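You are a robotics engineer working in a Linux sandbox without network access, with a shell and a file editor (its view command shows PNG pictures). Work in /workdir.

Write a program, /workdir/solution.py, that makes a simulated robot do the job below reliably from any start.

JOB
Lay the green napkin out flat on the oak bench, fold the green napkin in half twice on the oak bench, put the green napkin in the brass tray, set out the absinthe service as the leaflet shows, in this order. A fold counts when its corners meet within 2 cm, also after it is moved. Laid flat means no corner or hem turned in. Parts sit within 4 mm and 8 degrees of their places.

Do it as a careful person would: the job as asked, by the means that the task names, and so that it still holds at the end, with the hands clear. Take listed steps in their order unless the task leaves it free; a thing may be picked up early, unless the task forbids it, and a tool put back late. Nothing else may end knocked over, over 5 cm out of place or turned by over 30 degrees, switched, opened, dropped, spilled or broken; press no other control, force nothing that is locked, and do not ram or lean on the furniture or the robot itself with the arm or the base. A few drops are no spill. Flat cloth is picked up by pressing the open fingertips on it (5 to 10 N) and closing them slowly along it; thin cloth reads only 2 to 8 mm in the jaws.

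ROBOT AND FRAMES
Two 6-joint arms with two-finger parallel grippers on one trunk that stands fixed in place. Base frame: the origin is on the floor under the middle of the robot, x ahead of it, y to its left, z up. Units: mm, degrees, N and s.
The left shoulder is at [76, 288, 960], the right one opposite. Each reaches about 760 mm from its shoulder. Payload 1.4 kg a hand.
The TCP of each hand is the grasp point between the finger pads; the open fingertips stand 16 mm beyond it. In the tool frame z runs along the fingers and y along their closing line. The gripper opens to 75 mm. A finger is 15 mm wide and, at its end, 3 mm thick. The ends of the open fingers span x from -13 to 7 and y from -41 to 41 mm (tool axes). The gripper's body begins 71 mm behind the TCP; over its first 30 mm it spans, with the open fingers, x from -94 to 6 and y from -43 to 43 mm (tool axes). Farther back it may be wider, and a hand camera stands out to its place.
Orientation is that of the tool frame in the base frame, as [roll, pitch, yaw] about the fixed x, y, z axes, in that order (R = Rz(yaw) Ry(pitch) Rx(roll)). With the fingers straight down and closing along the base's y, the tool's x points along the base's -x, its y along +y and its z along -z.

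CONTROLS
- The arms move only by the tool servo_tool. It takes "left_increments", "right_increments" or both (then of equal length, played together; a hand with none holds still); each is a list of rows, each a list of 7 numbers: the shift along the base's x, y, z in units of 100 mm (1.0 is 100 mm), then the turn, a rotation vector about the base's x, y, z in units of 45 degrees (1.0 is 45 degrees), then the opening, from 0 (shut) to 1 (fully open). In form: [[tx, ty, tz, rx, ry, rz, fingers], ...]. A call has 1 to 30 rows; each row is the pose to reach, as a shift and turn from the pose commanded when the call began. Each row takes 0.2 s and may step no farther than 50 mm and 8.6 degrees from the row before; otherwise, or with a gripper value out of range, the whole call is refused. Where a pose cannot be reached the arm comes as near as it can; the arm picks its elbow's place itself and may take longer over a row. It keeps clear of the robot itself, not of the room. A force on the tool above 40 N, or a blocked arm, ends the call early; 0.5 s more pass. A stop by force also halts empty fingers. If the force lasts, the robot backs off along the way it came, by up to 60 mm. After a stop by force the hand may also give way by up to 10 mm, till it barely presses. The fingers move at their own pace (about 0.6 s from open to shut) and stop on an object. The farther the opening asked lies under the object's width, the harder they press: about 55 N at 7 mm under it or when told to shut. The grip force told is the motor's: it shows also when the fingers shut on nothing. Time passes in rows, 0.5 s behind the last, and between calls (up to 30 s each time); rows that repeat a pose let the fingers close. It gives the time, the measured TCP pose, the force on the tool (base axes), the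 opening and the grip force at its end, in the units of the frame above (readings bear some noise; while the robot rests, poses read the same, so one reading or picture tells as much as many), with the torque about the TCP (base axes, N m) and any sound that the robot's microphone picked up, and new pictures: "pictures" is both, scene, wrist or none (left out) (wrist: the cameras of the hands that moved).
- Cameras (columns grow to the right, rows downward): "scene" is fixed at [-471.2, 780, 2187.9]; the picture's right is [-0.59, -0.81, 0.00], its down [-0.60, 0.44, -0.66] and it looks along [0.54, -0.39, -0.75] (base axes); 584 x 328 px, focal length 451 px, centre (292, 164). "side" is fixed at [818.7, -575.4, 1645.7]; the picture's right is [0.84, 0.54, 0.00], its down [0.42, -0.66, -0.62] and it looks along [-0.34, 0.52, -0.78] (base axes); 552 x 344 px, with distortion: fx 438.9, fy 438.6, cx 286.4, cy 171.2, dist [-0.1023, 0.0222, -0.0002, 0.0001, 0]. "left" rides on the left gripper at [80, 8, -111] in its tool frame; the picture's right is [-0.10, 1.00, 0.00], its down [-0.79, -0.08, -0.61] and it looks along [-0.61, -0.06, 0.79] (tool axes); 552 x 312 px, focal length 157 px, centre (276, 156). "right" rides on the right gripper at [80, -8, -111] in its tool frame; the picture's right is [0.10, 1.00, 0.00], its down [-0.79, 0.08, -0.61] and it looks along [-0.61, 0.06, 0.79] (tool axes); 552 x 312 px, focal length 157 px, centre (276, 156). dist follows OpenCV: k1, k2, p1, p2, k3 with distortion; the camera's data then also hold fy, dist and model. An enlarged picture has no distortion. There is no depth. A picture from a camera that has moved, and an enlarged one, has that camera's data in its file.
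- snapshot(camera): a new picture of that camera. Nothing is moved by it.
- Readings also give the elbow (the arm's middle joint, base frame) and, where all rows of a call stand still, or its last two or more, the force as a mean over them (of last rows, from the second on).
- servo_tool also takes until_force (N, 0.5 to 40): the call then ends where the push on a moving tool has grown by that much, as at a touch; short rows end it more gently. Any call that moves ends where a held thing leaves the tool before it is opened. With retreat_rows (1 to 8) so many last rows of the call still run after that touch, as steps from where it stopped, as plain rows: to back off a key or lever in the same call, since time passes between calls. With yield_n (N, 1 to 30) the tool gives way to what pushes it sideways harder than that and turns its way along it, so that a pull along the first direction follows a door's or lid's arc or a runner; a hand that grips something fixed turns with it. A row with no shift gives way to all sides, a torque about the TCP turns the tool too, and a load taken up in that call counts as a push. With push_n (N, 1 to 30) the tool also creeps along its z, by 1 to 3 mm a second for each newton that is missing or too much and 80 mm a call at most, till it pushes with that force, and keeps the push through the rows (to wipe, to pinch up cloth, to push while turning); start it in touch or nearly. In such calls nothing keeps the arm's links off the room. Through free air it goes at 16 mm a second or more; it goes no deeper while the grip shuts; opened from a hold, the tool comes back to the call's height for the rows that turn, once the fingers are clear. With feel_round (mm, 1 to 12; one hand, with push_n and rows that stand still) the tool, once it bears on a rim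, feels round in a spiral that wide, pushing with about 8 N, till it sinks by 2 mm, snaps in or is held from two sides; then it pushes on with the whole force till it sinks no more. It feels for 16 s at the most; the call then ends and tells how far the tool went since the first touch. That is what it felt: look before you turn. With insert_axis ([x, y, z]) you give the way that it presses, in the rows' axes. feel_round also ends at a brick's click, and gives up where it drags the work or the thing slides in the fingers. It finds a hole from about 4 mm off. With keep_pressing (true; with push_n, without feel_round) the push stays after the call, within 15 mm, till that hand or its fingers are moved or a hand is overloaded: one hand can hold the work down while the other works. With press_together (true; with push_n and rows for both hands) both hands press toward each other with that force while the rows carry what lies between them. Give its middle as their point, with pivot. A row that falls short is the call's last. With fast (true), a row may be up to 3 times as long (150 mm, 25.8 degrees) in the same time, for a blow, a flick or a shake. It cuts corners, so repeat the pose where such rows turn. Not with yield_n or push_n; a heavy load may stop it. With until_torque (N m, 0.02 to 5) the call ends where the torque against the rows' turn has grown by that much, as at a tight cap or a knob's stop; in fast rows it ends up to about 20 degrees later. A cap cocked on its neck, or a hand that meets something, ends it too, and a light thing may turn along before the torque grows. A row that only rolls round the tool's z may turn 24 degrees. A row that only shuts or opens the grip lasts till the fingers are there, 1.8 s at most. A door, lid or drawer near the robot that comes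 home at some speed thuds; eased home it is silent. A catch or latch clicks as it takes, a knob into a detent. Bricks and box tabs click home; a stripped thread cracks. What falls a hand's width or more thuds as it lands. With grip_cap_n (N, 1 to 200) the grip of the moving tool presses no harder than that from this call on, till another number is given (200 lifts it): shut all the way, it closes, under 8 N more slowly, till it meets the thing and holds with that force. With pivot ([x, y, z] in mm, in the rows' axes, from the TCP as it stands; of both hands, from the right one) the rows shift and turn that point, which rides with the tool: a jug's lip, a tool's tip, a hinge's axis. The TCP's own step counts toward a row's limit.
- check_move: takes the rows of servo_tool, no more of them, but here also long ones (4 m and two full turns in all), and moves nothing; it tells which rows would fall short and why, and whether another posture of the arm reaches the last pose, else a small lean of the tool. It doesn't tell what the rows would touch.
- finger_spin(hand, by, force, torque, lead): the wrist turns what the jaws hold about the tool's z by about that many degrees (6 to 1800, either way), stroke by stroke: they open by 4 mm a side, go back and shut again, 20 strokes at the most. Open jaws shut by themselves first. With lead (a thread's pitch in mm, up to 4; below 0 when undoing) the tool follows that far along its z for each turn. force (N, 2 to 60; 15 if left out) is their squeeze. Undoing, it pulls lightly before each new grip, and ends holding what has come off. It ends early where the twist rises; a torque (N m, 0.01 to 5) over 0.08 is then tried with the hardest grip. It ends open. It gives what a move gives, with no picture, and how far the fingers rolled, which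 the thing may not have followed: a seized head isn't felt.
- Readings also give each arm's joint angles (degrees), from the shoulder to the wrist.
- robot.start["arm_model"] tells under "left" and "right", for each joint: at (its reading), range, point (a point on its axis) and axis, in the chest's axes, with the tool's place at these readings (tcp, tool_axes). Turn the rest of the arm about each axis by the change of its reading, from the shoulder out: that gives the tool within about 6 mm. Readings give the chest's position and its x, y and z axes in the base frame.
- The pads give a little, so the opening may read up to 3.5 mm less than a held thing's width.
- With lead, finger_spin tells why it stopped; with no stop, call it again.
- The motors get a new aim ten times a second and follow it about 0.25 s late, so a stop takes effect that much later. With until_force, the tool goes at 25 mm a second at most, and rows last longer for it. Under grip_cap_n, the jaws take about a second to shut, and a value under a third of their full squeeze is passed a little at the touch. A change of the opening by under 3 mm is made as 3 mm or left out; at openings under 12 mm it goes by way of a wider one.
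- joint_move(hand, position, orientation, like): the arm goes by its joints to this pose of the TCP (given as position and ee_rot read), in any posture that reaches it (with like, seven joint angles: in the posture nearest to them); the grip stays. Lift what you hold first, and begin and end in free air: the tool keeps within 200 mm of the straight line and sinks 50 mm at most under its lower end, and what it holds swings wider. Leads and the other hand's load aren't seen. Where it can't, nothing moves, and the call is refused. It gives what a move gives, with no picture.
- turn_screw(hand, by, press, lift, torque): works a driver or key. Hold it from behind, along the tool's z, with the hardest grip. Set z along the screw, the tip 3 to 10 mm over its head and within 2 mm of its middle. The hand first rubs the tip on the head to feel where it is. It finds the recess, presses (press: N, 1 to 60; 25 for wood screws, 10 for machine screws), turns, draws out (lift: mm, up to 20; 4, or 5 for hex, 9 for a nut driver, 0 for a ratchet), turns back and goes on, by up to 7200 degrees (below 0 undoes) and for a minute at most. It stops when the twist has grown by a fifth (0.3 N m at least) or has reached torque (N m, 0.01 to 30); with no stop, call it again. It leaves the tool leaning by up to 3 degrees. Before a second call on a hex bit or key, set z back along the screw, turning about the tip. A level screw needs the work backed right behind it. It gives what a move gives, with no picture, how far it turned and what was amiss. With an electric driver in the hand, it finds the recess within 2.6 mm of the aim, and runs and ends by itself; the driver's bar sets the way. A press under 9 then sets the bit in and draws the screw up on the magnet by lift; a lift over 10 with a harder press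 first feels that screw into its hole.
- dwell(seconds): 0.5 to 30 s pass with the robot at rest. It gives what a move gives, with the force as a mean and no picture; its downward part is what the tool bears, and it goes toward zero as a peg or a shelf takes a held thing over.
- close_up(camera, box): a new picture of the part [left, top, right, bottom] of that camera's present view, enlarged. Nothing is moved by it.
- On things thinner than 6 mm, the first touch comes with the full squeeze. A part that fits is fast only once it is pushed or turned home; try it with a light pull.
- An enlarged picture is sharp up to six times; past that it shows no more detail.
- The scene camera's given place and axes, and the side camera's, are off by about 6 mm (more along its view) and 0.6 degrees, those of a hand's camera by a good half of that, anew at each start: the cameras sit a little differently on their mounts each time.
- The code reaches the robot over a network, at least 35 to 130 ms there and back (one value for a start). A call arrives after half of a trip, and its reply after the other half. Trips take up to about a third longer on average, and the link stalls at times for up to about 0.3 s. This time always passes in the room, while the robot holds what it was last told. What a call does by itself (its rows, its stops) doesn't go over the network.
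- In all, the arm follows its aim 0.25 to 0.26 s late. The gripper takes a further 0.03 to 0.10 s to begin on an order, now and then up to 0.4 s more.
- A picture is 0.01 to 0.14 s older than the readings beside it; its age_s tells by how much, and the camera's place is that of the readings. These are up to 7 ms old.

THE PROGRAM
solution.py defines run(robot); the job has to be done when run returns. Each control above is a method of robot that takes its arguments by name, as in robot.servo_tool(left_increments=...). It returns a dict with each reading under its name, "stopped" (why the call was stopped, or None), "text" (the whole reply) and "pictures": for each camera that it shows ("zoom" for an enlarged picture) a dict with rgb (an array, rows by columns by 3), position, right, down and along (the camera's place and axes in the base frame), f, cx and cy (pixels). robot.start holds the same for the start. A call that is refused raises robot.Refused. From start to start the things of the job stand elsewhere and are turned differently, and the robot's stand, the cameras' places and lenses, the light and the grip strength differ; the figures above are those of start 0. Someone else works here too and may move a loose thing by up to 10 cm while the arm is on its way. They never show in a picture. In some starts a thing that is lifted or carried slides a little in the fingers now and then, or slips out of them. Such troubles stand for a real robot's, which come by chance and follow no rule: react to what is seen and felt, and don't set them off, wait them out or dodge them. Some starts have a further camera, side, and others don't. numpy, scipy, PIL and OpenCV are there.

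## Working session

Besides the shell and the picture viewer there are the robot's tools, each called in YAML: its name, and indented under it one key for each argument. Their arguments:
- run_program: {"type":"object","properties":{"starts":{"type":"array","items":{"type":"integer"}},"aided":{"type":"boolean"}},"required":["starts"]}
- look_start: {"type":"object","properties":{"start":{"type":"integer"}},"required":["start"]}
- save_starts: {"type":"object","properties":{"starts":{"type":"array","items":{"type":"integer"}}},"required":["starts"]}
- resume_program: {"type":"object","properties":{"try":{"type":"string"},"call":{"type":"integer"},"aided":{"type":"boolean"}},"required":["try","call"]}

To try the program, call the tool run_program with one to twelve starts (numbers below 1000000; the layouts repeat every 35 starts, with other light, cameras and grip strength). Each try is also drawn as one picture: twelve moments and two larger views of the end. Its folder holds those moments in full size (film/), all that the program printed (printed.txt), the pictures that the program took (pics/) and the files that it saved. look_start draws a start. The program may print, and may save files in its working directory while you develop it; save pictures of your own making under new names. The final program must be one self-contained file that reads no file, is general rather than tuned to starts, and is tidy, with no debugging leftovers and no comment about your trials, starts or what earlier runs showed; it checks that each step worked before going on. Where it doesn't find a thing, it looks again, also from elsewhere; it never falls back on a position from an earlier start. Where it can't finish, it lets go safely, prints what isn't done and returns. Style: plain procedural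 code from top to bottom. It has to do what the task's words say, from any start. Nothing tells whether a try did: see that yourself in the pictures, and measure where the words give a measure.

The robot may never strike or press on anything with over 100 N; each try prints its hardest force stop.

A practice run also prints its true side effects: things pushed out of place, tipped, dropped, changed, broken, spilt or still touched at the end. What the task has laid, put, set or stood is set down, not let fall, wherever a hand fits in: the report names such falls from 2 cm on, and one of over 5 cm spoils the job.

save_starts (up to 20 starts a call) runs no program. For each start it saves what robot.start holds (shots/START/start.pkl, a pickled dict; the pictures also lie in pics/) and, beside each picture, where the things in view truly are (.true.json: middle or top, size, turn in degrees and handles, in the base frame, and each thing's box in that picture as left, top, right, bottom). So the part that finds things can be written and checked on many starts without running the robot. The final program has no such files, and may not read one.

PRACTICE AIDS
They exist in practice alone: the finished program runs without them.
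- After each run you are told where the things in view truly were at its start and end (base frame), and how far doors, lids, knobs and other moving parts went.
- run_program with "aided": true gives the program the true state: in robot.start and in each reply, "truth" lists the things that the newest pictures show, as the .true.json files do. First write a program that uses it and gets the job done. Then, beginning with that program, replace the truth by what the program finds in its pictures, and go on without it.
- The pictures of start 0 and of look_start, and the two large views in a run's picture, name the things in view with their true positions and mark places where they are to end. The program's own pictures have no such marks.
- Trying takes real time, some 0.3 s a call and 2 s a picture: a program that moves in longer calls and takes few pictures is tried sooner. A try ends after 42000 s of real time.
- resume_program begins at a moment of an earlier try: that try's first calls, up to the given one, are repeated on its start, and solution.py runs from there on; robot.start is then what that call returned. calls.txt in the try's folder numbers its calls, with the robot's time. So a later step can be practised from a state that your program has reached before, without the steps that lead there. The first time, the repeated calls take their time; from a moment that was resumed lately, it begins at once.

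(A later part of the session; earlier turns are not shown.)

```bash
cd /workdir/dev; cat src/40_see_parts.py src/45_find_parts.py
```

```text
# ---------------------------------------------------------------- seeing the parts

# A part's pose is the middle of its foot and its axes. A round part has a profile of radii and heights, a square one a box.
# Rings are round edges, each a radius and a middle. The fingers take a part at the height `hold`.
PARTS = {
    "board": dict(hold=9, box=(270, 330, 9), rings=[(17, 0, -75, 23), (10, 0, -75, 23), (10.5, 113, -30, 36)]),
    "ring": dict(profile=[(17, 0), (17, 14)]),
    "block": dict(box=(14, 42, 7)),
    "holder": dict(profile=[(10.5, 0), (10.5, 27)]),
    "plank": dict(hold=16, box=(230, 80, 16), rings=[(25.3, -78, 0, 16), (27.3, -6, 0, 16), (16.3, 52, 0, 16), (7, 98, 0, 45), (5, 98, 0, 45)]),
    "socket": dict(hold=29, profile=[(7, 0), (7, 29)], rings=[(7, 0, 0, 29), (5, 0, 0, 29), (7, 0, 0, 0)]),
    "glass": dict(hold=72, profile=[(23.5, 0), (24.3, 10), (28.5, 90)], rings=[(28.5, 0, 0, 90), (26, 0, 0, 90), (23.8, 0, 0, 0.5)]),
    "carafe": dict(hold=103, profile=[(25, 0), (26, 2), (26, 58), (24, 70), (19.5, 80), (13, 92), (12.8, 112)],
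                   rings=[(12.8, 0, 0, 112), (10, 0, 0, 112), (26, 0, 0, 2)]),
    "miniature": dict(hold=74, profile=[(13.8, 0), (15, 2), (15, 52), (8.5, 64), (8.5, 80)],
                      rings=[(8.5, 0, 0, 80), (8.5, 0, 0, 64), (15.2, 0, 0, 44), (15.2, 0, 0, 16), (13.8, 0, 0, 0)]),
    "bowl": dict(hold=19, profile=[(18, 0), (27.5, 7.6), (27.8, 24)], rings=[(27.8, 0, 0, 24), (25.5, 0, 0, 24), (27.5, 0, 0, 7.6)]),
    "cube": dict(hold=13, box=(16, 16, 16), rings=[]),
    "stopper": dict(hold=22, profile=[(7.5, 0), (9.2, 2), (9.2, 12), (14, 12.1), (14, 27), (10, 31)],
                    rings=[(10, 0, 0, 31), (14, 0, 0, 27), (14, 0, 0, 12.1), (7.5, 0, 0, 0)]),
    "stirrer": dict(hold=110, profile=[(2, 0), (2.7, 2), (2.7, 101), (5, 101.1), (6.5, 103), (6.5, 116), (4, 119)],
                    rings=[(4, 0, 0, 119), (6.5, 0, 0, 116), (6.5, 0, 0, 103), (2, 0, 0, 0)]),
}
FIXTURES = {"ring": ("board", (0, -75, 9)), "block": ("board", (64, -85, 9)), "holder": ("board", (113, -30, 9)), "socket": ("plank", (98, 0, 16))}

# The spot of colour by which a part is found: its height, its radius, its tones and their spread.
SPOTS = {
    "glass": (50, 22, (-0.1, 0.15, -0.09), (0.9, 0.09, 0.11)),
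    "carafe": (45, 20, (-0.25, 0.18, 0.16), (0.8, 0.1, 0.09)),
    "miniature": (54, 11, (-0.5, 0.36, -0.5), (1.2, 0.24, 0.35)),
    "bowl": (17, 24, (0, 0.21, 0.26), (1.2, 0.09, 0.11)),
    "cube": (15, 7, (0.5, 0.23, 0.28), (0.6, 0.11, 0.13)),
    "stopper": (23, 12, (-0.1, -0.05, -0.7), (1.4, 0.2, 0.35)),
    "stirrer": (111, 6, (-1.1, -1.1, 0.05), (1.4, 0.6, 0.4)),
}


def extent(name):
    """A part's greatest radius and its height."""
    part = PARTS[name]
    return np.max(part["profile"], axis=0) if "profile" in part else np.array([length(part["box"][:2]) / 2, part["box"][2]])


def tilt_of(pose):
    return np.degrees(np.arccos(np.clip(pose[1][2, 2], -1, 1)))


def depth_in(part, points):
    """How deep these points, in the part's axes, lie in it; outside, how far they are from it, below 0."""
    if "box" in part:
        beyond = abs(points - part["box"][2] / 2 * Z) - np.array(part["box"]) / 2
    else:
        radii, heights = np.transpose(part["profile"])
        beyond = np.stack([length(points[..., :2]) - np.interp(points[..., 2], heights, radii), abs(points[..., 2] - heights[-1] / 2) - heights[-1] / 2], -1)
    return -length(np.maximum(beyond, 0)) - np.minimum(beyond.max(-1), 0)


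def skin(name, pose):
    """Points all over a part."""
    part = PARTS[name]
    if "box" in part:
        points = np.stack(np.meshgrid(*[np.linspace(-side / 2, side / 2, 2 + side // 15) for side in part["box"]]), -1) + part["box"][2] / 2 * Z
    else:
        radii, heights = np.transpose(part["profile"])
        levels = np.r_[heights, np.arange(0, heights[-1], 12)][:, None, None]
        points = np.interp(levels, heights, radii) * along(np.arange(0, 360, 20)) + levels * Z
    return pose[0] + points.reshape(-1, 3) @ pose[1].T


def contour(part, eye):
    """Points on the edges that a part shows to an eye, and the edges' directions, all in the part's axes."""
    edges = []
    for radius, *middle in part["rings"]:
        angles = np.linspace(0, 360, int(16 + radius), endpoint=False)
        edges.append(np.hstack([radius * along(angles) + middle, along(angles + 90)]))
    if "profile" in part:
        radii, heights = np.transpose(part["profile"])
        levels = np.arange(3.2, heights[-1], 4)[:, None]
        radius = np.interp(levels, heights, radii)
        slope = (np.interp(levels + 0.01, heights, radii) - radius) / 0.01
        cosines = (radius + slope * (eye[2] - levels))[:, 0] / max(length(eye[:2]), 1)
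        for side in (-1, 1):
            out = along(heading(eye) + side * np.degrees(np.arccos(np.clip(cosines, -1, 1))))
            edges.append(np.hstack([radius * out + levels * Z, unit(slope * out + Z)])[abs(cosines) < 1])
    for k, side in enumerate(part.get("box", [])):
        shares = np.stack(np.meshgrid(np.linspace(-0.4, 0.4, 5 + side // 12), (-0.5, 0.5), (-0.5, 0.5)), -1).reshape(-1, 3)
        edges.append(np.hstack([(np.roll(shares, k, 1) + Z / 2) * part["box"], 0 * shares + STILL[k]]))
    points, ways = np.hsplit(np.concatenate(edges), 2)
    shown = depth_in(part, points + unit(eye - points) * np.array([1.5, 4, 8, 13, 20, 30, 45])[:, None, None]).max(0) < 0.3
    return points[shown], ways[shown]


def edge_field(view, sigma):
    """How strongly each pixel of a view lies within some pixels of an edge, as a vector at twice the edge's angle."""
    fields = view.setdefault("fields", {})
    if not fields:
        light = blur(np.log(view["rgb"] + 20.0), 1.0)
        across, down = (cv2.Scharr(light, -1, *order, scale=1 / 32) for order in ((1, 0), (0, 1)))
        field = np.stack([(down ** 2 - across ** 2).sum(2), -2 * (across * down).sum(2)], -1)
        strength = np.sqrt(length(field))[..., None] + 1e-6
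        fields[0] = field / strength / (strength + 0.06)
    step = int(np.clip(round(2 * np.log2(2 * sigma)), 0, 11))
    if step not in fields:
        sigma = 2 ** (step / 2) / 2
        fields[step] = blur(fields[0], sigma) * np.float32(np.hypot(1, sigma / 1.6))
    return fields[step]


def changed(name, pose, changes):
    """The part's poses after these shifts and turns about its hold."""
    hold, axes = PARTS[name]["hold"] * Z, turn(changes[..., 3:]) @ pose[1]
    return pose[0] + pose[1] @ hold + changes[..., :3] - axes @ hold, axes


def edge_scorer(name, pose, views, within):
    """A function that tells for poses near this one how well the views show the part's edges there, within so many mm."""
    probes = []
    for view in views:
        points, ways = contour(PARTS[name], (view["place"] - pose[0]) @ pose[1])
        places = pose[0] + points @ pose[1].T
        shown = seen(view, places)
        if shown.any():
            across, down = unit(project(view, places + 0.1 * ways @ pose[1].T) - project(view, places))[shown].T
            field = edge_field(view, within * view["f"] / ((places[shown].mean(0) - view["place"]) @ view["axes"][:, 2]))
            probes.append((view, field, points[shown], np.c_[across ** 2 - down ** 2, 2 * across * down]))

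    def scores(feet, axes):
        found = [(sample(field, project(view, feet[:, None] + points @ axes.transpose(0, 2, 1))) * wanted).sum(2) for view, field, points, wanted in probes]
        return np.tanh(np.hstack(found + [np.zeros((len(feet), 6))])).mean(1)

    return scores


def fit_part(name, pose, views, shifts, spins, reach=4.0, finest=0.4):
    """The pose at which the views show the part best, and its score, after shifts along some axes and turns about others."""
    shifts, spins = np.reshape(shifts, (-1, 3)), np.reshape(spins, (-1, 3)) * np.degrees(1 / max(extent(name)[0], 0.7 * PARTS[name]["hold"]))
    freedoms = np.block([[shifts, 0 * shifts], [0 * spins, spins]])
    steps = np.stack(np.meshgrid(*[[0, -1, 1]] * len(freedoms), indexing="ij"), -1).reshape(-1, len(freedoms))
    steps = steps[abs(steps).sum(1) <= 3] @ freedoms
    leaps = np.concatenate([np.outer(np.linspace(-2.5 * reach, 2.5 * reach, 20), freedom) for freedom in freedoms])
    for size in reach * 0.5 ** np.arange(np.log2(reach / finest * 4)):
        scorer = edge_scorer(name, pose, views, max(size / 2, finest))
        for _ in range(5):
            feet, axes = changed(name, pose, np.r_[size * steps, leaps])
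            scores = scorer(feet, axes)
            pose = feet[scores.argmax()], axes[scores.argmax()]
            if scores.argmax() == 0:
                break
    return pose, scores.max()


def refit(name, pose, views, reach=4.0, finest=0.4, tilting=True):
    """Fits a loose part by all the shifts and turns that change its looks."""
    ray = unit(sum(unit(view["place"] - pose[0] - PARTS[name]["hold"] * pose[1][:, 2]) for view in views))
    across = unit(np.cross(ray, X))
    return fit_part(name, pose, views, [1.5 * ray, across, np.cross(ray, across)], pose[1].T[np.array([tilting, tilting, "box" in PARTS[name]])], reach, finest)


def tint_scores(name, points, views):
    """How much more like the part's spot of colour the views look at these points than round them."""
    _, radius, tint, spread = SPOTS[name]
    total, count = np.zeros(points.shape[:-1]), np.zeros(points.shape[:-1])
    for view in views:
        shown = seen(view, points) & (length(points - view["place"]) < 560)
        if shown.any():
            tone = tones(blur(view["rgb"], 0.7)) - JOB["bench"][view["hand"]]
            like = np.exp(-(((tone - tint) / spread) ** 2).sum(2))
            sigma = max(0.6, 0.5 * radius * view["f"] / np.median((points[shown] - view["place"]) @ view["axes"][:, 2]))
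            near, wide = (ndimage.uniform_filter(like, 1 + 2 * round(reach * sigma)) for reach in (1.5, 6))
            total[shown] += sample(np.sqrt(np.maximum(near - wide, 0)), project(view, points[shown]))
            count += shown
    return total / np.maximum(count + 0.5, len(views) / 4)


def search(name, views, low, high, count=3):
    """Likely poses of a part whose spot of colour lies between these corners, each with its score, the best first."""
    height, radius = SPOTS[name][:2]
    grid = np.stack(np.meshgrid(*map(np.arange, low, high, np.clip(radius, 6, 9) * np.array([1, 1, 1.5])), indexing="ij"), -1)
    tints = tint_scores(name, grid, views)
    peaks = (tints == ndimage.maximum_filter(tints, (7, 7, 11))) & (tints > 0.55 * tints.max())
    shifts = np.stack(np.meshgrid(*[np.arange(-12, 13, 4)] * 2, np.arange(-15, 16, 5), 0, 0, 0), -1).reshape(-1, 6)
    found = []
    for tint, *spot in sorted(np.c_[tints[peaks], grid[peaks]].tolist(), reverse=True)[:count]:
        near = sorted((view for view in views if seen(view, np.array([spot]))[0]), key=lambda view: length(spot - view["place"]))[:6]
        finest = 0.3 + 0.5 * length(spot - near[0]["place"]) / near[0]["f"]
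        stands = [turn(yaw * Z) for yaw in ((0, 30, 60) if name == "cube" else (0,))] if spot[2] - height > BENCH - 25 else []
        if name != "cube" and spot[2] < BOARD_TOP + extent(name)[0] + 18:
            stands += [turn(180 * X)] * (height < 30) + [turn(yaw * Z) @ turn(90 * Y) for yaw in range(0, 360, 15)] * (name != "bowl")
        starts = []
        for axes in stands:
            pose = at_height(spot, max(spot[2], BENCH + height * axes[2, 2])) - height * axes[:, 2], axes
            scores = edge_scorer(name, pose, near, 2.5)(*changed(name, pose, shifts))
            starts.append((scores.max() + (abs(axes[2, 2]) > 0.5), changed(name, pose, shifts[scores.argmax()])))
        fits = [refit(name, pose, near, 3, finest, finest < 0.8 or 45 < tilt_of(pose) < 135) for _, pose in sorted(starts, key=lambda start: -start[0])[:4]]
        found += sorted(((pose, score + 0.3 * tint - 0.04 * ramp(tilt_of(pose), 0, 60)) for pose, score in fits), key=lambda fit: -fit[1])[:1]
    return sorted(found, key=lambda fit: -fit[1])


def fit_slab(name, middle, yaws, views):
    """The best pose of the board or the plank about this middle of its top, with one of these headings."""
    return max((refit(name, (middle - extent(name)[1] * Z, turn(yaw * Z)), views, 4, 1.2, False) for yaw in yaws), key=lambda fit: fit[1])


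def find_board(views):
    middle, yaw, _ = pin_rectangle(views, lambda t: ramp(t[..., 1] + 0.25 * t[..., 0], 0.05, 0.15), PARTS["board"]["box"][:2], BOARD_TOP,
                                   (100, -620), (720, 50), range(-120, -59, 4))
    return fit_slab("board", middle, [yaw], views)


def find_plank(views):
    middle, yaw, _ = pin_rectangle(views, lambda t: ramp(t[..., 2] - t[..., 1], 0.03, 0.11) * (t[..., 0] > -1.6), PARTS["plank"]["box"][:2], PLANK_TOP,
                                   (JOB["front"], -620), (760, 50), range(0, 180, 4))
    return fit_slab("plank", middle, [yaw, yaw + 180], views)


# ---------------------------------------------------------------- keeping track of the parts

HIGH = 915.0


def within(pose, place):
    """The pose of a thing that stands at this place of another."""
    return pose[0] + pose[1] @ place, pose[1]


def box_round(points, margin):
    return np.stack(np.meshgrid(*np.transpose([np.min(points, 0) - margin, np.max(points, 0) + margin])), -1).reshape(-1, 3)


def note(name, pose):
    """Keeps in mind where a thing is, and sets the posts that the arms keep clear of."""
    things = JOB["things"]
    things[name] = pose
    things.update({fixture: within(pose, place) for fixture, (owner, place) in FIXTURES.items() if owner == name})
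    JOB["posts"] = list(JOB["others"])
    for name in things.keys() & {*SPOTS, "plank", "socket"}:
        (radius, height), (foot, axes) = extent(name), things[name]
        ends = foot + np.array([-75 * X, 75 * X] if name == "plank" else [0 * Z, height * Z]) @ axes.T
        JOB["posts"] += [(x, y, min(radius, 40) + 11, skin(name, things[name])[:, 2].max())
                         for x, y, _ in np.linspace(*ends, 1 + round(length((ends[1] - ends[0])[:2]) / 45))]


def look_round():
    """Pictures of the whole board from six places over it."""
    middle, views = JOB["things"]["board"][0], []
    for ahead, left, yaw in ((-70, 150, 20), (50, 170, 60), (10, -30, 95), (50, -110, 0), (-80, -110, -20), (-10, 90, -60)):
        place = at_height(middle + (ahead, left, 0), 965)
        travel({"right": (place, reaching("right", place, yaw))}, FULL_OPENING)
        views.append(look("right"))
    return views


def take_stock(views=()):
    """Looks round and notes where the board and all the parts are. Returns the likely poses of each."""
    views = [*views, *look_round()]
    note("board", refit("board", JOB["things"]["board"], views, 3, 1.2, False)[0])
    middle = JOB["things"]["board"][0]
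    found = {name: search(name, views, np.array([JOB["front"], middle[1] - 190, BENCH + 5]), middle + (280, 340, 140)) for name in SPOTS}
    found["plank"] = [find_plank(views)]
    for name, options in found.items():
        if options:
            note(name, options[0][0])
    log('stock', *[f"{n[:4]} {off(n, o[0][0])} {[round(float(s), 2) for _, s in o]}" for n, o in found.items() if o])  #dev
    return {name: [pose for pose, _ in options] for name, options in found.items()}


def close_views(points, names):
    """Enlarged pictures of these points from two sides, from which no other things than the named ones stand before them."""
    target, views, bearings = (points.min(0) + points.max(0)) / 2, [], np.arange(0, 360, 30)
    for _ in range(2):
        options = []
        for bearing in bearings:
            pose, cost = viewpoint("right", target, bearing, 30, np.clip(1070 - target[2], 240, 310))
            sight = target + np.outer(np.arange(0, 160, 10), along(bearing) / 2 + 0.87 * Z)
            options.append((cost + max(0, HIGH - 5 - pose[0][2]) + max(0, 12 - room_for(sight, names)), bearing, pose))
        _, bearing, pose = min(options, key=lambda option: option[0])
        travel({"right": pose}, FULL_OPENING)
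        views.append(look("right", points))
        bearings = bearings[abs(wrap(bearings - bearing)) > 70]
    return views


def room_for(points, apart=()):
    """How far these points are from the bench and from all things but the named ones."""
    return min([points[:, 2].min() - BENCH] + [-depth_in(PARTS[name], (points - foot) @ axes).max()
                                               for name, (foot, axes) in JOB["things"].items() if name not in apart])


def examine(name, pose):
    """Looks closely at where a part is thought to be, and notes its pose. Tells whether it is there."""
    views = close_views(box_round(skin(name, pose), 12), [name, "board", "plank"])
    if name == "plank":
        found = [refit(name, pose, views, 4, 0.5, False)]
    else:
        spot = within(pose, SPOTS[name][0] * Z)[0]
        found = search(name, views, spot - 30, spot + 30, 1)
    log('examine', name, *[f"{off(name, p)} {s:.2f}" for p, s in found]); sketch(views, {name: p for p, s in found})  #dev
    if found and found[0][1] > 0.4:
        note(name, found[0][0])
    return bool(found) and found[0][1] > 0.4


def locate(name):
    """Makes sure where a part is; if it is not where it was last seen, looks for it all round."""
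    if name in JOB["things"] and examine(name, JOB["things"][name]):
        return
    if not any(examine(name, pose) for pose in take_stock()[name]):
        raise Unfinished(f"the {name} is not to be seen")
```

```bash
cd /workdir/dev; cat src/50_parts.py; cat m_asm.py; cat devlog.py
```

```text
# ---------------------------------------------------------------- setting out the service

# For each part, in the leaflet's order: what it goes on, where its foot is then, and how deep it sinks in.
SEATS = {
    "glass": ("plank", (-78, 0, 6), 10),
    "carafe": ("plank", (-6, 0, 6), 10),
    "miniature": ("plank", (52, 0, 6), 10),
    "bowl": ("glass", (0, 0, 83.5), 7),
    "cube": ("bowl", (0, 0, 3), 0),
    "stopper": ("carafe", (0, 0, 100), 12),
    "stirrer": ("socket", (0, 0, 0), 29),
}
# How wide each part is in the jaws, how hard it is gripped and what it weighs.
GRIPS = {"glass": (57, 20, 1.0), "carafe": (26, 25, 1.0), "miniature": (17, 20, 0.5), "bowl": (56, 20, 0.4), "cube": (16, 8, 0),
         "stopper": (28, 25, 0.2), "stirrer": (13, 20, 0.1)}
PAD = np.array([-3.0, 0, 8])
FINGER = np.array([(x, y, z) for z, back, thick in ((16, -7, 3), (8, -14, 5), (0, -20, 7), (-10, -29, 10), (-20, -37, 14), (-32, -47, 18), (-45, -58, 23), (-58, -70, 27))
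                   for x in np.linspace(back, 6, 2 - back // 9) for y in (0, thick / 2, thick)])


def room_for_hand(pose, opening, apart):
    """How far the right hand is from the bench and from all things but the named ones."""
    place, axes = pose
    fingers = place + np.concatenate([(FINGER + opening / 2 * Y) * (1, side, 1) for side in (-1, 1)]) @ axes.T
    body = balls("right", place, axes)[np.r_[HAND_BALLS[:, 2] < -70, [True] * 5]]
    return min([room_for(fingers, apart)] + [(-depth_in(PARTS[name], (body[:, :3] - foot) @ turned) - body[:, 3]).min()
                                             for name, (foot, turned) in JOB["things"].items() if name not in apart])


def holding(name, pose, yaw, lean):
    """The tool's pose at which it holds a part of this pose from that side."""
    axes = pose[1] @ pointing(yaw, lean)
    return within(pose, PARTS[name]["hold"] * Z)[0] - axes @ PAD, axes


def hold_cost(name, pose, opening, top, apart):
    """What it costs to come straight down from this height to a pose of the tool."""
    cost = max(strain("right", at_height(pose[0], z), pose[1], True, []) for z in (pose[0][2], top))
    if cost > 200:
        return cost
    room = min(room_for_hand((pose[0] + up * Z, pose[1]), opening, apart) for up in (4, 20, 45, 80))
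    return cost + max(0, 9 - room) ** 2


def resting_on(name):
    """The things under a part at its seat."""
    return [SEATS[name][0], *resting_on(SEATS[name][0])] if name in SEATS else []


def way_across(name, start, end, rise):
    """The lowest good way, as poses of the tool, on which a part is carried between two holds, and its cost."""
    held = (skin(name, JOB["things"][name]) - start[0]) @ start[1]
    ways = []
    for up in range(0, 141, 20):
        height = max(start[0][2] + 45, end[0][2] + rise) + up
        stops = [(at_height(start[0], height), start[1]), (at_height(end[0], height), end[1])]
        poses = [stops[0], *line(*stops, 20)]
        room = min(min(room_for(place + held @ axes.T, [name]), room_for_hand((place, axes), GRIPS[name][0], [name])) for place, axes in poses)
        ways.append((stops, max(strain("right", *pose, True, []) for pose in poses) + max(0, 15 - room) ** 2 + up / 20))
        if ways[-1][1] < 10:
            break
    return min(ways, key=lambda way: way[1])


def plan_move(name, goal, rise, apart=()):
    """The best hold for taking a part to this pose, the way there from it, and their cost. It comes down by `rise` at least."""
    pose, width = JOB["things"][name], GRIPS[name][0]
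    yaws = range(0, 360, 90 if name == "cube" else 15)
    leans = range(-70, 71, 10) if tilt_of(pose) + tilt_of(goal) > 45 else range(-10, 41, 10)
    plans = []
    for lean in leans:
        starts, ends = ([holding(name, where, yaw, lean) for yaw in yaws] for where in (pose, goal))
        start_costs = [hold_cost(name, start, width + 18, HIGH, [name]) + 150 * abs(start[1][2, 1]) for start in starts]
        if min(start_costs) < 300:
            end_costs = [hold_cost(name, end, width + 8, max(HIGH, end[0][2] + rise), [name, *apart]) for end in ends]
            plans += sorted(((one + other + abs(lean - 15) / 5 + abs(yaw_of("right", start) - yaw_of("right", end)) / 20, start, end)
                             for one, start in zip(start_costs, starts) if one < 300
                             for other, end in zip(end_costs, ends) if other < 300), key=lambda plan: plan[0])[:5]
    best = None, None, np.inf
    for cost, start, end in sorted(plans, key=lambda plan: plan[0])[:14]:
        if cost + 8 < best[2]:
            way, way_cost = way_across(name, start, end, rise)
            best = min(best, (start, way, cost + way_cost), key=lambda plan: plan[2])
    return best


def squared(name, pose):
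    """The same pose, told with the part's y level, and for the cube with its topmost face as its top. A slight tilt is left out."""
    middle, axes = within(pose, extent(name)[1] / 2 * Z)
    if name == "cube":
        axes = max(axes @ Rotation.create_group("O").as_matrix(), key=lambda axes: axes[2, 2])
    if tilt_of((middle, axes)) < (10 if name != "stirrer" else 0.5):
        axes = turn(heading(axes[:, 0]) * Z)
        return (middle - 8 * Z if name == "cube" else within(pose, PARTS[name]["hold"] * Z)[0] - PARTS[name]["hold"] * Z), axes
    if name != "cube":
        axes = turn(heading(axes[:, 2]) * Z) @ turn(tilt_of(pose) * Y)
    return middle - extent(name)[1] / 2 * axes[:, 2], axes


def grips(name):
    return -6 < ARM["right"]["opening"] - GRIPS[name][0] < 4.5 and JOB["reply"]["right_gripper_force"] > 3


def withdraw():
    raise_by(["right"], 22, 8, push=0 * Z, free=False)
    raise_by(["right"], max(1, HIGH - ARM["right"]["aim"][0][2]))


def pick_up(name, hold):
    """Takes a part at this hold, if it is still seen there from just over it. Tells whether it is in the hand."""
    (place, axes), pose, (width, force, weight) = hold, JOB["things"][name], GRIPS[name]
    over = skin(name, pose)[:, 2].max() + 32 - place[2]
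    travel({"right": (at_height(place, max(HIGH, place[2] + over)), axes)}, width + 18)
    move("right", place + over * Z)
    settle("right", 2)
    view = look("right", box_round(skin(name, pose), 8))
    found, score = fit_part(name, pose, [view], [X, Y], [], 3)
    show('right', 'over'); log('   seen', (found[0] - pose[0]).round(1), round(score, 2), '3d', (refit(name, found, [view], 2, .4, False)[0][0] - pose[0]).round(1)); sketch([view], {name: found})  #dev
    if score < 0.22 or length(found[0] - pose[0]) > 9:
        withdraw()
        return False
    place = place + found[0] - pose[0]
    move("right", place + (over - 8) * Z, place, step=10, free=False)
    show('right', 'at')  #dev
    set_fingers("right", width + 4, rest=1)
    set_fingers("right", 0, grip_cap_n=force, rest=5)
    show('right', 'shut')  #dev
    if not grips(name):
        set_fingers("right", min(ARM["right"]["opening"] + 18, FULL_OPENING))
        withdraw()
        return False
    place, axes = tool("right")
    JOB["held"] = (found[0] - place) @ axes * [1, 0, 1], axes.T @ found[1]
    note(name, found)
    raise_by(["right"], 35, 10, push=weight * Z, free=False)
    return True


def held_pose(pose=None):
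    """Where the part in the hand is, or is at that pose of the tool."""
    place, axes = pose or tool("right")
    return place + axes @ JOB["held"][0], axes @ JOB["held"][1]


def see_held(name):
    """Looks how the part lies in the fingers."""
    place, axes = tool("right")
    view = look("right", box_round(skin(name, held_pose()), 5))
    ray = unit(place - view["place"])
    pose, score = fit_part(name, held_pose(), [view], [ray, axes[:, 1], np.cross(ray, axes[:, 1])], [axes[:, 1]], 2, 0.3)
    log('   held', ((pose[0] - place) @ axes - JOB['held'][0]).round(1), round(tilt_of(pose), 1), round(score, 2), off(name, pose)); sketch([view], {name: pose})  #dev
    JOB["held"] = (pose[0] - place) @ axes, axes.T @ pose[1]
    return score


def see_base(name):
    """Looks past the held part at what it is to go on, and notes its pose. Tells whether it is still there."""
    base = SEATS[name][0]
    pose, seat = JOB["things"][base], seat_of(name)[0]
    points = skin(base, pose)
    view = look("right", box_round(points[length(points - seat) < 85], 6))
    foot, axes = held_pose()
    radii = PARTS[name].get("profile", [(11, 0), (11, 16)])
    view["other"] = [(*(foot + height * axes[:, 2]), np.interp(height, *np.transpose(radii)[::-1])) for height in np.arange(4, extent(name)[1], 6)]
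    found, score = refit(base, pose, [view], 2.5, 0.3, False)
    log('   base', (within(found, SEATS[name][1])[0] - seat).round(1), round(score, 2), off(base, found)); sketch([view], {base: found})  #dev
    if score > 0.22:
        note(base, found)
    return score > 0.22


def seat_of(name):
    base, place, _ = SEATS[name]
    return within(JOB["things"][base], place)[0], JOB["things"]["plank"][1]


def presenting(name, goal, up):
    """The tool's pose at which the held part is so far over this pose, turned no more than need be."""
    axes = ARM["right"]["aim"][1]
    axes = turn(np.degrees(np.cross(axes @ JOB["held"][1][:, 2], goal[1][:, 2]))) @ axes
    if name == "cube":
        axes = turn(wrap(heading(goal[1][:, 0]) - heading(axes @ JOB["held"][1][:, 0]), 90) * Z) @ axes
    return goal[0] + up * Z - axes @ JOB["held"][0], axes


def hover(name, goal, up):
    """Brings the foot of the held part right over this pose, from above. Returns its miss."""
    best = None
    for _ in range(4):
        move("right", presenting(name, goal, up + 14), presenting(name, goal, up), step=8)
        settle("right", 1.0, 2)
        miss = held_pose()[0] - goal[0] - up * Z
        log('   hover', miss.round(1), round(tilt_of(held_pose()), 1))  #dev
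        if length(miss[:2]) < 0.9:
            break
    return miss


def release(name):
    """Lets go of the part that stands on something, and goes up."""
    note(name, held_pose())
    move("right", ARM["right"]["aim"], push=0 * Z, free=False)
    set_fingers("right", ARM["right"]["opening"] + 9)
    show('right', 'open')  #dev
    withdraw()


def insert(name):
    """Sets the held part into its seat. Tells whether it went home."""
    sink = SEATS[name][2]
    for attempt in range(4):
        move("right", presenting(name, seat_of(name), sink + 20), step=20)
        if not grips(name):
            return False
        see_held(name)
        if not see_base(name):
            return False
        goal = seat_of(name)
        hover(name, goal, sink + 5)
        peek(name, 'hover')  #dev
        move("right", presenting(name, goal, -1), step=4, push=-1.5 * Z, free=False)
        miss = held_pose()[0] - goal[0]
        log('   down', miss.round(1)); show('right', 'down'); peek(name, 'down')  #dev
        if miss[2] < max(3, sink / 2):
            return True
        raise_by(["right"], 12, push=GRIPS[name][2] * Z, free=False)
    return False


def is_seated(name):
    """Looks at a part and what it stands on, and tells whether it is at its seat."""
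    base = SEATS[name][0]
    seat = seat_of(name)
    points = np.r_[skin(name, seat), skin(base, JOB["things"][base])]
    views = close_views(box_round(points[length((points - seat[0]) * [1, 1, 0.4]) < 55], 6), [name, "board", "plank", *resting_on(name)])
    under, under_score = refit(base, JOB["things"][base], views, 3, 0.4, False)
    pose, score = refit(name, (within(under, SEATS[name][1])[0], seat[1]), views, 2, 0.4)
    miss = pose[0] - within(under, SEATS[name][1])[0]
    log('seated?', name, miss.round(1), round(tilt_of(pose), 1), round(score, 2), round(under_score, 2)); sketch(views, {name: pose, base: under}); peek(name, 'end', False)  #dev
    note(base, under)
    note(name, seat_of(name))
    return True


def set_out(name):
    """Puts a part at its seat."""
    for _ in range(2):
        locate(name)
        note(name, squared(name, JOB["things"][name]))
        hold, way, cost = plan_move(name, seat_of(name), SEATS[name][2] + 25, resting_on(name)[:2] * (name in ("bowl", "cube", "stopper")))
        log('== plan', name, round(cost), *([desc('right', *hold), desc('right', *way[1]), round(way[1][0][2])] if hold else []))  #dev
        if cost > 250:
            raise Unfinished(f"there is no way to take the {name}")
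        if not pick_up(name, hold):
            continue
        move("right", *way, step=28)
        insert(name)
        release(name)
        if is_seated(name):
            return
def begin(robot):
    wake(robot); JOB['side'] = 'side' in robot.start['pictures']; JOB['fixed'] = robot.log[0][3]
    views, fit = calibrate(); learn_bench(views)
    for v, w in zip(views, VIEWS): w['play'] = v['play']
    JOB.update(front=front_edge(views), others=pale_posts(views), things={}, keep=True)
    own = [view for view in views if view['hand'] == 'right']
    note('board', find_board(own)[0]); stand_back('left'); take_stock(own); log('fit', fit); mark('cal')
def main(robot):
    begin(robot); locate('plank')
    for name in SEATS:
        try: set_out(name); say(name[:4], true_miss(name), end='; ')
        except Unfinished as e: say(e, end='; ')
        mark(name)
import pickle, time, traceback
say = print
def log(*a):
    with open('dev.txt', 'a') as f: say(*a, file=f)
print = log
class Logged:
    """dev only: records every call"""
    def __init__(self, robot):
        self._r = robot; self.start = robot.start; self.Refused = robot.Refused; self.log = [('start', {}, {k: v for k, v in robot.start.items() if k != 'pictures'}, {c: {a: b for a, b in p.items() if a != 'rgb'} for c, p in robot.start['pictures'].items()})]
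        self.truth = {t['name']: t for t in robot.start.get('truth', [])}
        self.n = 0
    def __getattr__(self, name):
        def call(**kw):
            r = getattr(self._r, name)(**kw)
            self.n += 1
            self.truth.update({t['name']: t for t in r.get('truth', [])})
            if r.get('stopped') or 'out of reach' in r.get('text', ''):
                print('!! call', self.n, r.get('stopped'), [x for x in r['text'].split('\n') if 'out of reach' in x])
            self.log.append((name, kw, {k: v for k, v in r.items() if k != 'pictures'}, {c: {a: b for a, b in p.items() if a != 'rgb'} for c, p in r.get('pictures', {}).items()}))
            self.log[-1][2]['orders'] = {h: (a['order'], a['push'], a['aim']) for h, a in ARM.items()}
            return r
        return call
VIEWS = []
_view_of = view_of
def view_of(hand, picture):
    v = _view_of(hand, picture); v['n'] = JOB['robot'].n; v['way'] = ARM[hand]['way']
    VIEWS.append({**{k: x for k, x in v.items() if k != 'rgb'}, 'raw': {a: b for a, b in picture.items() if a != 'rgb'}})
    return v
STATES = {}; T0 = time.time()
def mark(tag):
    import copy
    STATES[JOB['robot'].n] = (tag, copy.deepcopy(ARM), copy.deepcopy({k: v for k, v in JOB.items() if k not in ('robot', 'reply')}))
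    print(f"== mark {tag} call {JOB['robot'].n} t={JOB['reply'].get('t')} real {time.time() - T0:.0f}")
def restore(robot, run, n):
    import glob
    d = pickle.load(open(glob.glob(f'/workdir/runs/{run}')[0] + '/log.pkl', 'rb'))
    tag, arm, job = d['states'][n]
    ARM.update(arm); JOB.update(job); JOB['robot'] = robot; JOB['reply'] = d['reply'][n] if n in d.get('reply', {}) else robot.start; robot.n = n
    JOB.setdefault('bench', {h: np.array([4.9, -0.27, -0.33]) for h in SIDE})
    for a in ARM.values(): a.setdefault('lens', (156.8, np.array([552, 312])))
def dump():
    pickle.dump(dict(log=JOB['robot'].log, views=VIEWS, arm=ARM, states=STATES), open('log.pkl', 'wb'))
def show(hand, tag=''):
    p, R = tool(hand); a = ARM[hand]; r = JOB['reply']
    print(f"{tag} #{JOB['robot'].n} t={r['t']} {hand} p={p.round(1)} miss={(p - a['aim'][0]).round(1)} r={length(turn_of(R @ a['aim'][1].T)):.1f} F={r[hand + '_force']} open={r[hand + '_opening']} gf={r[hand + '_gripper_force']}")
def nap(tag='', cam='side'):
    cam = cam if cam in JOB['robot'].start.get('pictures', {cam: 0}) or JOB.get('side') else 'scene'
    JOB['robot'].snapshot(camera=cam); t = JOB['robot'].truth['green napkin']
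    print(tag, f"#{JOB['robot'].n}", np.array(t['own_corners']).astype(int).tolist(), t['lies_open'], t['top_z'])
    return np.array(t['own_corners'])
np.set_printoptions(precision=2, suppress=True, linewidth=160)
def run(robot):
    robot = Logged(robot); JOB['robot'] = robot
    try:
        main(robot)
    except Exception:
        log(traceback.format_exc()); say(traceback.format_exc()[-300:])
    finally:
        dump()
def out(h, p, lean, yaw=None):
    o = heading(np.array(p) - SHOULDER[h]); return (np.array(p, float), pointing(o if yaw is None else yaw, lean, o))
def top(h='left', box=((230, -120), (680, 260))):
    swing({h: (np.array([330, 130 * SIDE[h], 990.]), pointing(-15 * SIDE[h], -8))})
    return look(h)
def near(h, r=55):
    p, R = tool(h); return p + np.array([[x, y, 20] for x in (-r * .7, r * .7) for y in (-r, r)]) @ R.T
def mine(p):
    p = np.array(p, float); return p + np.radians(1.5) * np.cross(Z, p - [150, -70, 0])
def park(*hs): swing({h: out(h, (300, 300 * SIDE[h], 980), 5) for h in hs})
def unpinch(hand, place, force=4, width=60):
    axes = ARM[hand]['aim'][1]
    p = touching(place, axes, 0)
    move(hand, p + 15 * Z, free=False)
    move(hand, p + 2 * Z, step=5, free=False)
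    if force: move(hand, p, push=-force * Z, free=False)
    set_fingers(hand, width, rows=10)
    lift([hand])
def corners_(c):
    print('   sides', length(c - np.roll(c, 1, 0)).round(), 'diag', length(c[:2] - c[2:]).round(), 'h', c[:, 2] - 736)
def desc(h, p, R): return f"{h} lean {np.degrees(np.arccos(min(1, -R[2,2]))):.0f} body->{heading(-R[:,2]):.0f} cam->{heading(R[:,0]):.0f} q={joints(h,p,R).round()}"
POSTS0 = [(250, -170, 32, 834), (414, -181, 30, 856), (400, -279, 18, 824)] + [(519 + (y + 259) * -.01, y + 9, 45, 790) for y in (-185, -235, -285, -335)]

_outline = outline
def outline(views, *a, **k):
    sh = _outline(views, *a, **k); low, high, cell = (170, JOB.get('lane', 125) - 300), (720, JOB.get('lane', 125) + 280), 1.5
    g = level_grid(low, high, cell, BENCH + 1)
    im = sum(np.clip(sample(v['rgb'], project(v, g)) * 1.2, 0, 255) * seen(v, g)[..., None] for v in views) / np.maximum(sum(seen(v, g) * 1. for v in views), 1)[..., None]
    im = im.astype(np.uint8)[::-1, ::-1].copy(); px = lambda p: (int((high[1] - p[1]) / cell), int((high[0] - p[0]) / cell)); tag = f"#{JOB['robot'].n}"
    if sh is not None:
        for p, gp in zip(*sh): cv2.circle(im, px(p), 0, (0, 0, 255) if gp < 3 else (0, 255, 255) if gp < 6 else (255, 255, 0) if gp < 12 else (255, 0, 0), -1)
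        for c in flat_corners(sh):
            cv2.line(im, px(c['tip']), px(c['tip'] + 30 * along(c['inward'])), (255, 255, 255), 1); cv2.putText(im, f"{c['fault']:.1f}", px(c['tip']), 0, .45, (255, 255, 255), 1)
        tag += f' area {area(sh[0]) / 370 ** 2:.2f}'
    t = JOB['robot'].truth.get('green napkin')
    if t:
        for k, c in enumerate(t['own_corners']): cv2.circle(im, px(mine(c) if JOB.get('mine') else c), 3, (255, 0, 255), 1); cv2.putText(im, f"{k}:{c[2] - 736:.0f}", np.add(px(c), (5, 14)), 0, .4, (255, 0, 255), 1)
    cv2.putText(im, tag, (3, 14), 0, .45, (255, 255, 0), 1); cv2.imwrite(f"o{JOB['robot'].n:04d}.png", im[..., ::-1])
    return sh
def variant():
    """dev only: pops the next variant from a queue file"""
    import fcntl
    with open('/workdir/dev/queue.txt', 'r+') as f:
        fcntl.flock(f, fcntl.LOCK_EX); lines = f.read().strip().split('\n'); f.seek(0); f.truncate(); f.write('\n'.join(lines[1:]))
    print('VARIANT', lines[0], time.strftime('%H:%M:%S')); return eval('dict(' + lines[0] + ')')
def spread(t): return f"{cdist(t, t).max():.0f}/{cdist(t[:, :2], t[:, :2]).max():.0f}"
def truth_posts():
    T = JOB['robot'].truth; posts = []
    for name, t in T.items():
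        if 'foot_top_z' not in t or name in ('absinthe board',): continue
        c, (a, b), top = np.array(t['centre']), t['size'][:2], t['foot_top_z'][1]
        if t.get('tilt', 0) > 45 and name != 'carafe stopper': posts.append((c[0], c[1], max(t['size']) / 2 + 8, top))
        elif max(a, b) < 70: posts.append((c[0], c[1], max(a, b) / 2 + 5, top))
        elif name == 'walnut serving plank': posts += [(*(c + k * along(t['yaw']))[:2], 45, 790) for k in (-75, -25, 25, 75)]
        elif name != 'brass tray': posts += [(*(c + i * a / 2 * along(t['yaw']) + j * b / 2 * along(t['yaw'] + 90))[:2], 15, top) for i in np.linspace(-1, 1, 7) for j in np.linspace(-1, 1, 7) if max(abs(i), abs(j)) == 1]
    return posts
def hems(tag):
    t = nap(tag); log('   hems', length(t - fingertips('left')).round(), spread(t)); return t
FIXED = {'side': ([818.7, -575.4, 1645.7], [[0.84, 0.54, 0], [0.42, -0.66, -0.62], [-0.34, 0.52, -0.78]], 432, (286, 171)), 'scene': ([-471.2, 780, 2187.9], [[-0.59, -0.81, 0], [-0.60, 0.44, -0.66], [0.54, -0.39, -0.75]], 451, (292, 164))}
def spy(tag, centre=(400, 125, 760), half=250):
    """dev only: enlarged picture of a fixed camera, saved as s####.png"""
    cam = 'side' if JOB.get('side') else 'scene'; c = JOB.get('fixed', {}).get(cam)
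    p, R, f, m = (c['position'], [c['right'], c['down'], c['along']], c['f'], (c['cx'], c['cy'])) if c else FIXED[cam]
    l = np.array(R) @ (np.array(centre, float) - p); u = np.array(m) + f * l[:2] / l[2]; h = f * half / l[2] * np.array([1, .62])
    im = JOB['robot'].close_up(camera=cam, box=[*(np.clip(u, h + 1, [551, 327] - h) - h).tolist(), *(np.clip(u, h + 1, [551, 327] - h) + h).tolist()])['pictures']['zoom']['rgb']
    im = np.clip(255 * (im / 255.) ** 0.6, 0, 255).astype(np.uint8); cv2.putText(im, f"{JOB['robot'].n} {tag}", (3, 22), 0, .8, (255, 255, 0), 2); cv2.imwrite(f"s{JOB['robot'].n:04d}.png", im[..., ::-1])
    t = JOB['robot'].truth.get('green napkin')
    if t: log(tag, f"#{JOB['robot'].n}", np.array(t['own_corners']).astype(int).tolist(), t['lies_open'], t['top_z']); return np.array(t['own_corners'])
_restore = restore
def restore(robot, run, n):
    _restore(robot, run, n)
    if 'fixed' not in JOB: JOB['fixed'] = pickle.load(open(f'/workdir/runs/{run}/log.pkl', 'rb'))['log'][0][3]
_view_of2 = view_of
def view_of(hand, picture):
    v = _view_of2(hand, picture)
    if JOB.get('keep'): cv2.imwrite(f'v{len(VIEWS) - 1:04d}.png', v['rgb'][..., ::-1])
    return v
def layers():
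    JOB['keep'] = True; k = len(VIEWS); c = np.array([485, JOB['lane'] - 165, BENCH])
    inspect('left', square_round(c, 55), 1, 15, 260)
    for v in VIEWS[k:]: v['part'] = 'layers'; v['corners'] = JOB['robot'].truth['green napkin']['own_corners']
    JOB['keep'] = False
NAMES = {'board': 'absinthe board', 'plank': 'walnut serving plank', 'glass': 'reservoir glass', 'carafe': 'small carafe', 'miniature': 'absinthe miniature', 'bowl': 'dripper bowl', 'cube': 'absinthe sugar cube', 'stopper': 'carafe stopper', 'stirrer': 'stirrer'}
def off(n, p):
    t = JOB['robot'].truth.get(NAMES.get(n))
    if not t: return f"@{p[0].round().astype(int)} t{tilt_of(p):.0f}"
    return f"{(p[0] + p[1][:, 2] * (22.5 if n == 'plank' else extent(n)[1] / 2) - t['centre']).round(1)} t{tilt_of(p):.0f}/{t['tilt']}"
SK = [0]
def sketch(views, poses):
    for v in views:
        im = (255 * (v['rgb'] / 255.) ** .7).astype(np.uint8)
        for (n, pose), col in zip(poses.items(), ((0, 0, 255), (255, 0, 255))):
            p = pose[0] + contour(PARTS[n], (v['place'] - pose[0]) @ pose[1])[0] @ pose[1].T
            for q in project(v, p[seen(v, p)]): cv2.circle(im, tuple(np.clip(q * 16, -9999, 99999).round().astype(int)), 12, col, -1, cv2.LINE_AA, 4)
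        cv2.putText(im, f"{SK[0]} #{v.get('n')}", (3, 18), 0, .6, (255, 255, 0), 2); cv2.imwrite(f"k{SK[0]:03d}.jpg", im[..., ::-1]); SK[0] += 1
        for w in VIEWS:
            if w['n'] == v.get('n'): w['poses'] = poses; w['other'] = v['other']; w['truth'] = {k: JOB['robot'].truth.get(m) for k, m in NAMES.items()}
def true_miss(name):
    T = JOB['robot'].truth
    if NAMES[name] not in T: return ''
    t = T[NAMES[name]]; b = SEATS[name][0]; u = T[NAMES['plank' if b == 'socket' else b]]
    seat = at_height(u['centre'], u['foot_top_z'][0]) + turn(u['yaw'] * Z) @ (np.array(SEATS[name][1]) + np.array([98, 0, 16]) * (b == 'socket'))
    return f"{(at_height(t['centre'], t['foot_top_z'][0]) - seat).round().astype(int)}t{t['tilt']}" + (f"y{wrap(t['yaw'] - T[NAMES['plank']]['yaw'], 90):.0f}" if name == 'cube' else '')
def peek(name, tag, snap=True):
    if snap and JOB['robot'].truth: spy_(f'{name} {tag}', seat_of(name)[0] + 25 * Z, 90)
    log('   TRUE', name, tag, true_miss(name))
def spy_(tag, c, half):
    t = JOB['robot'].truth; global log; keep, log = log, lambda *a: None; spy(tag, c, half); log = keep
```

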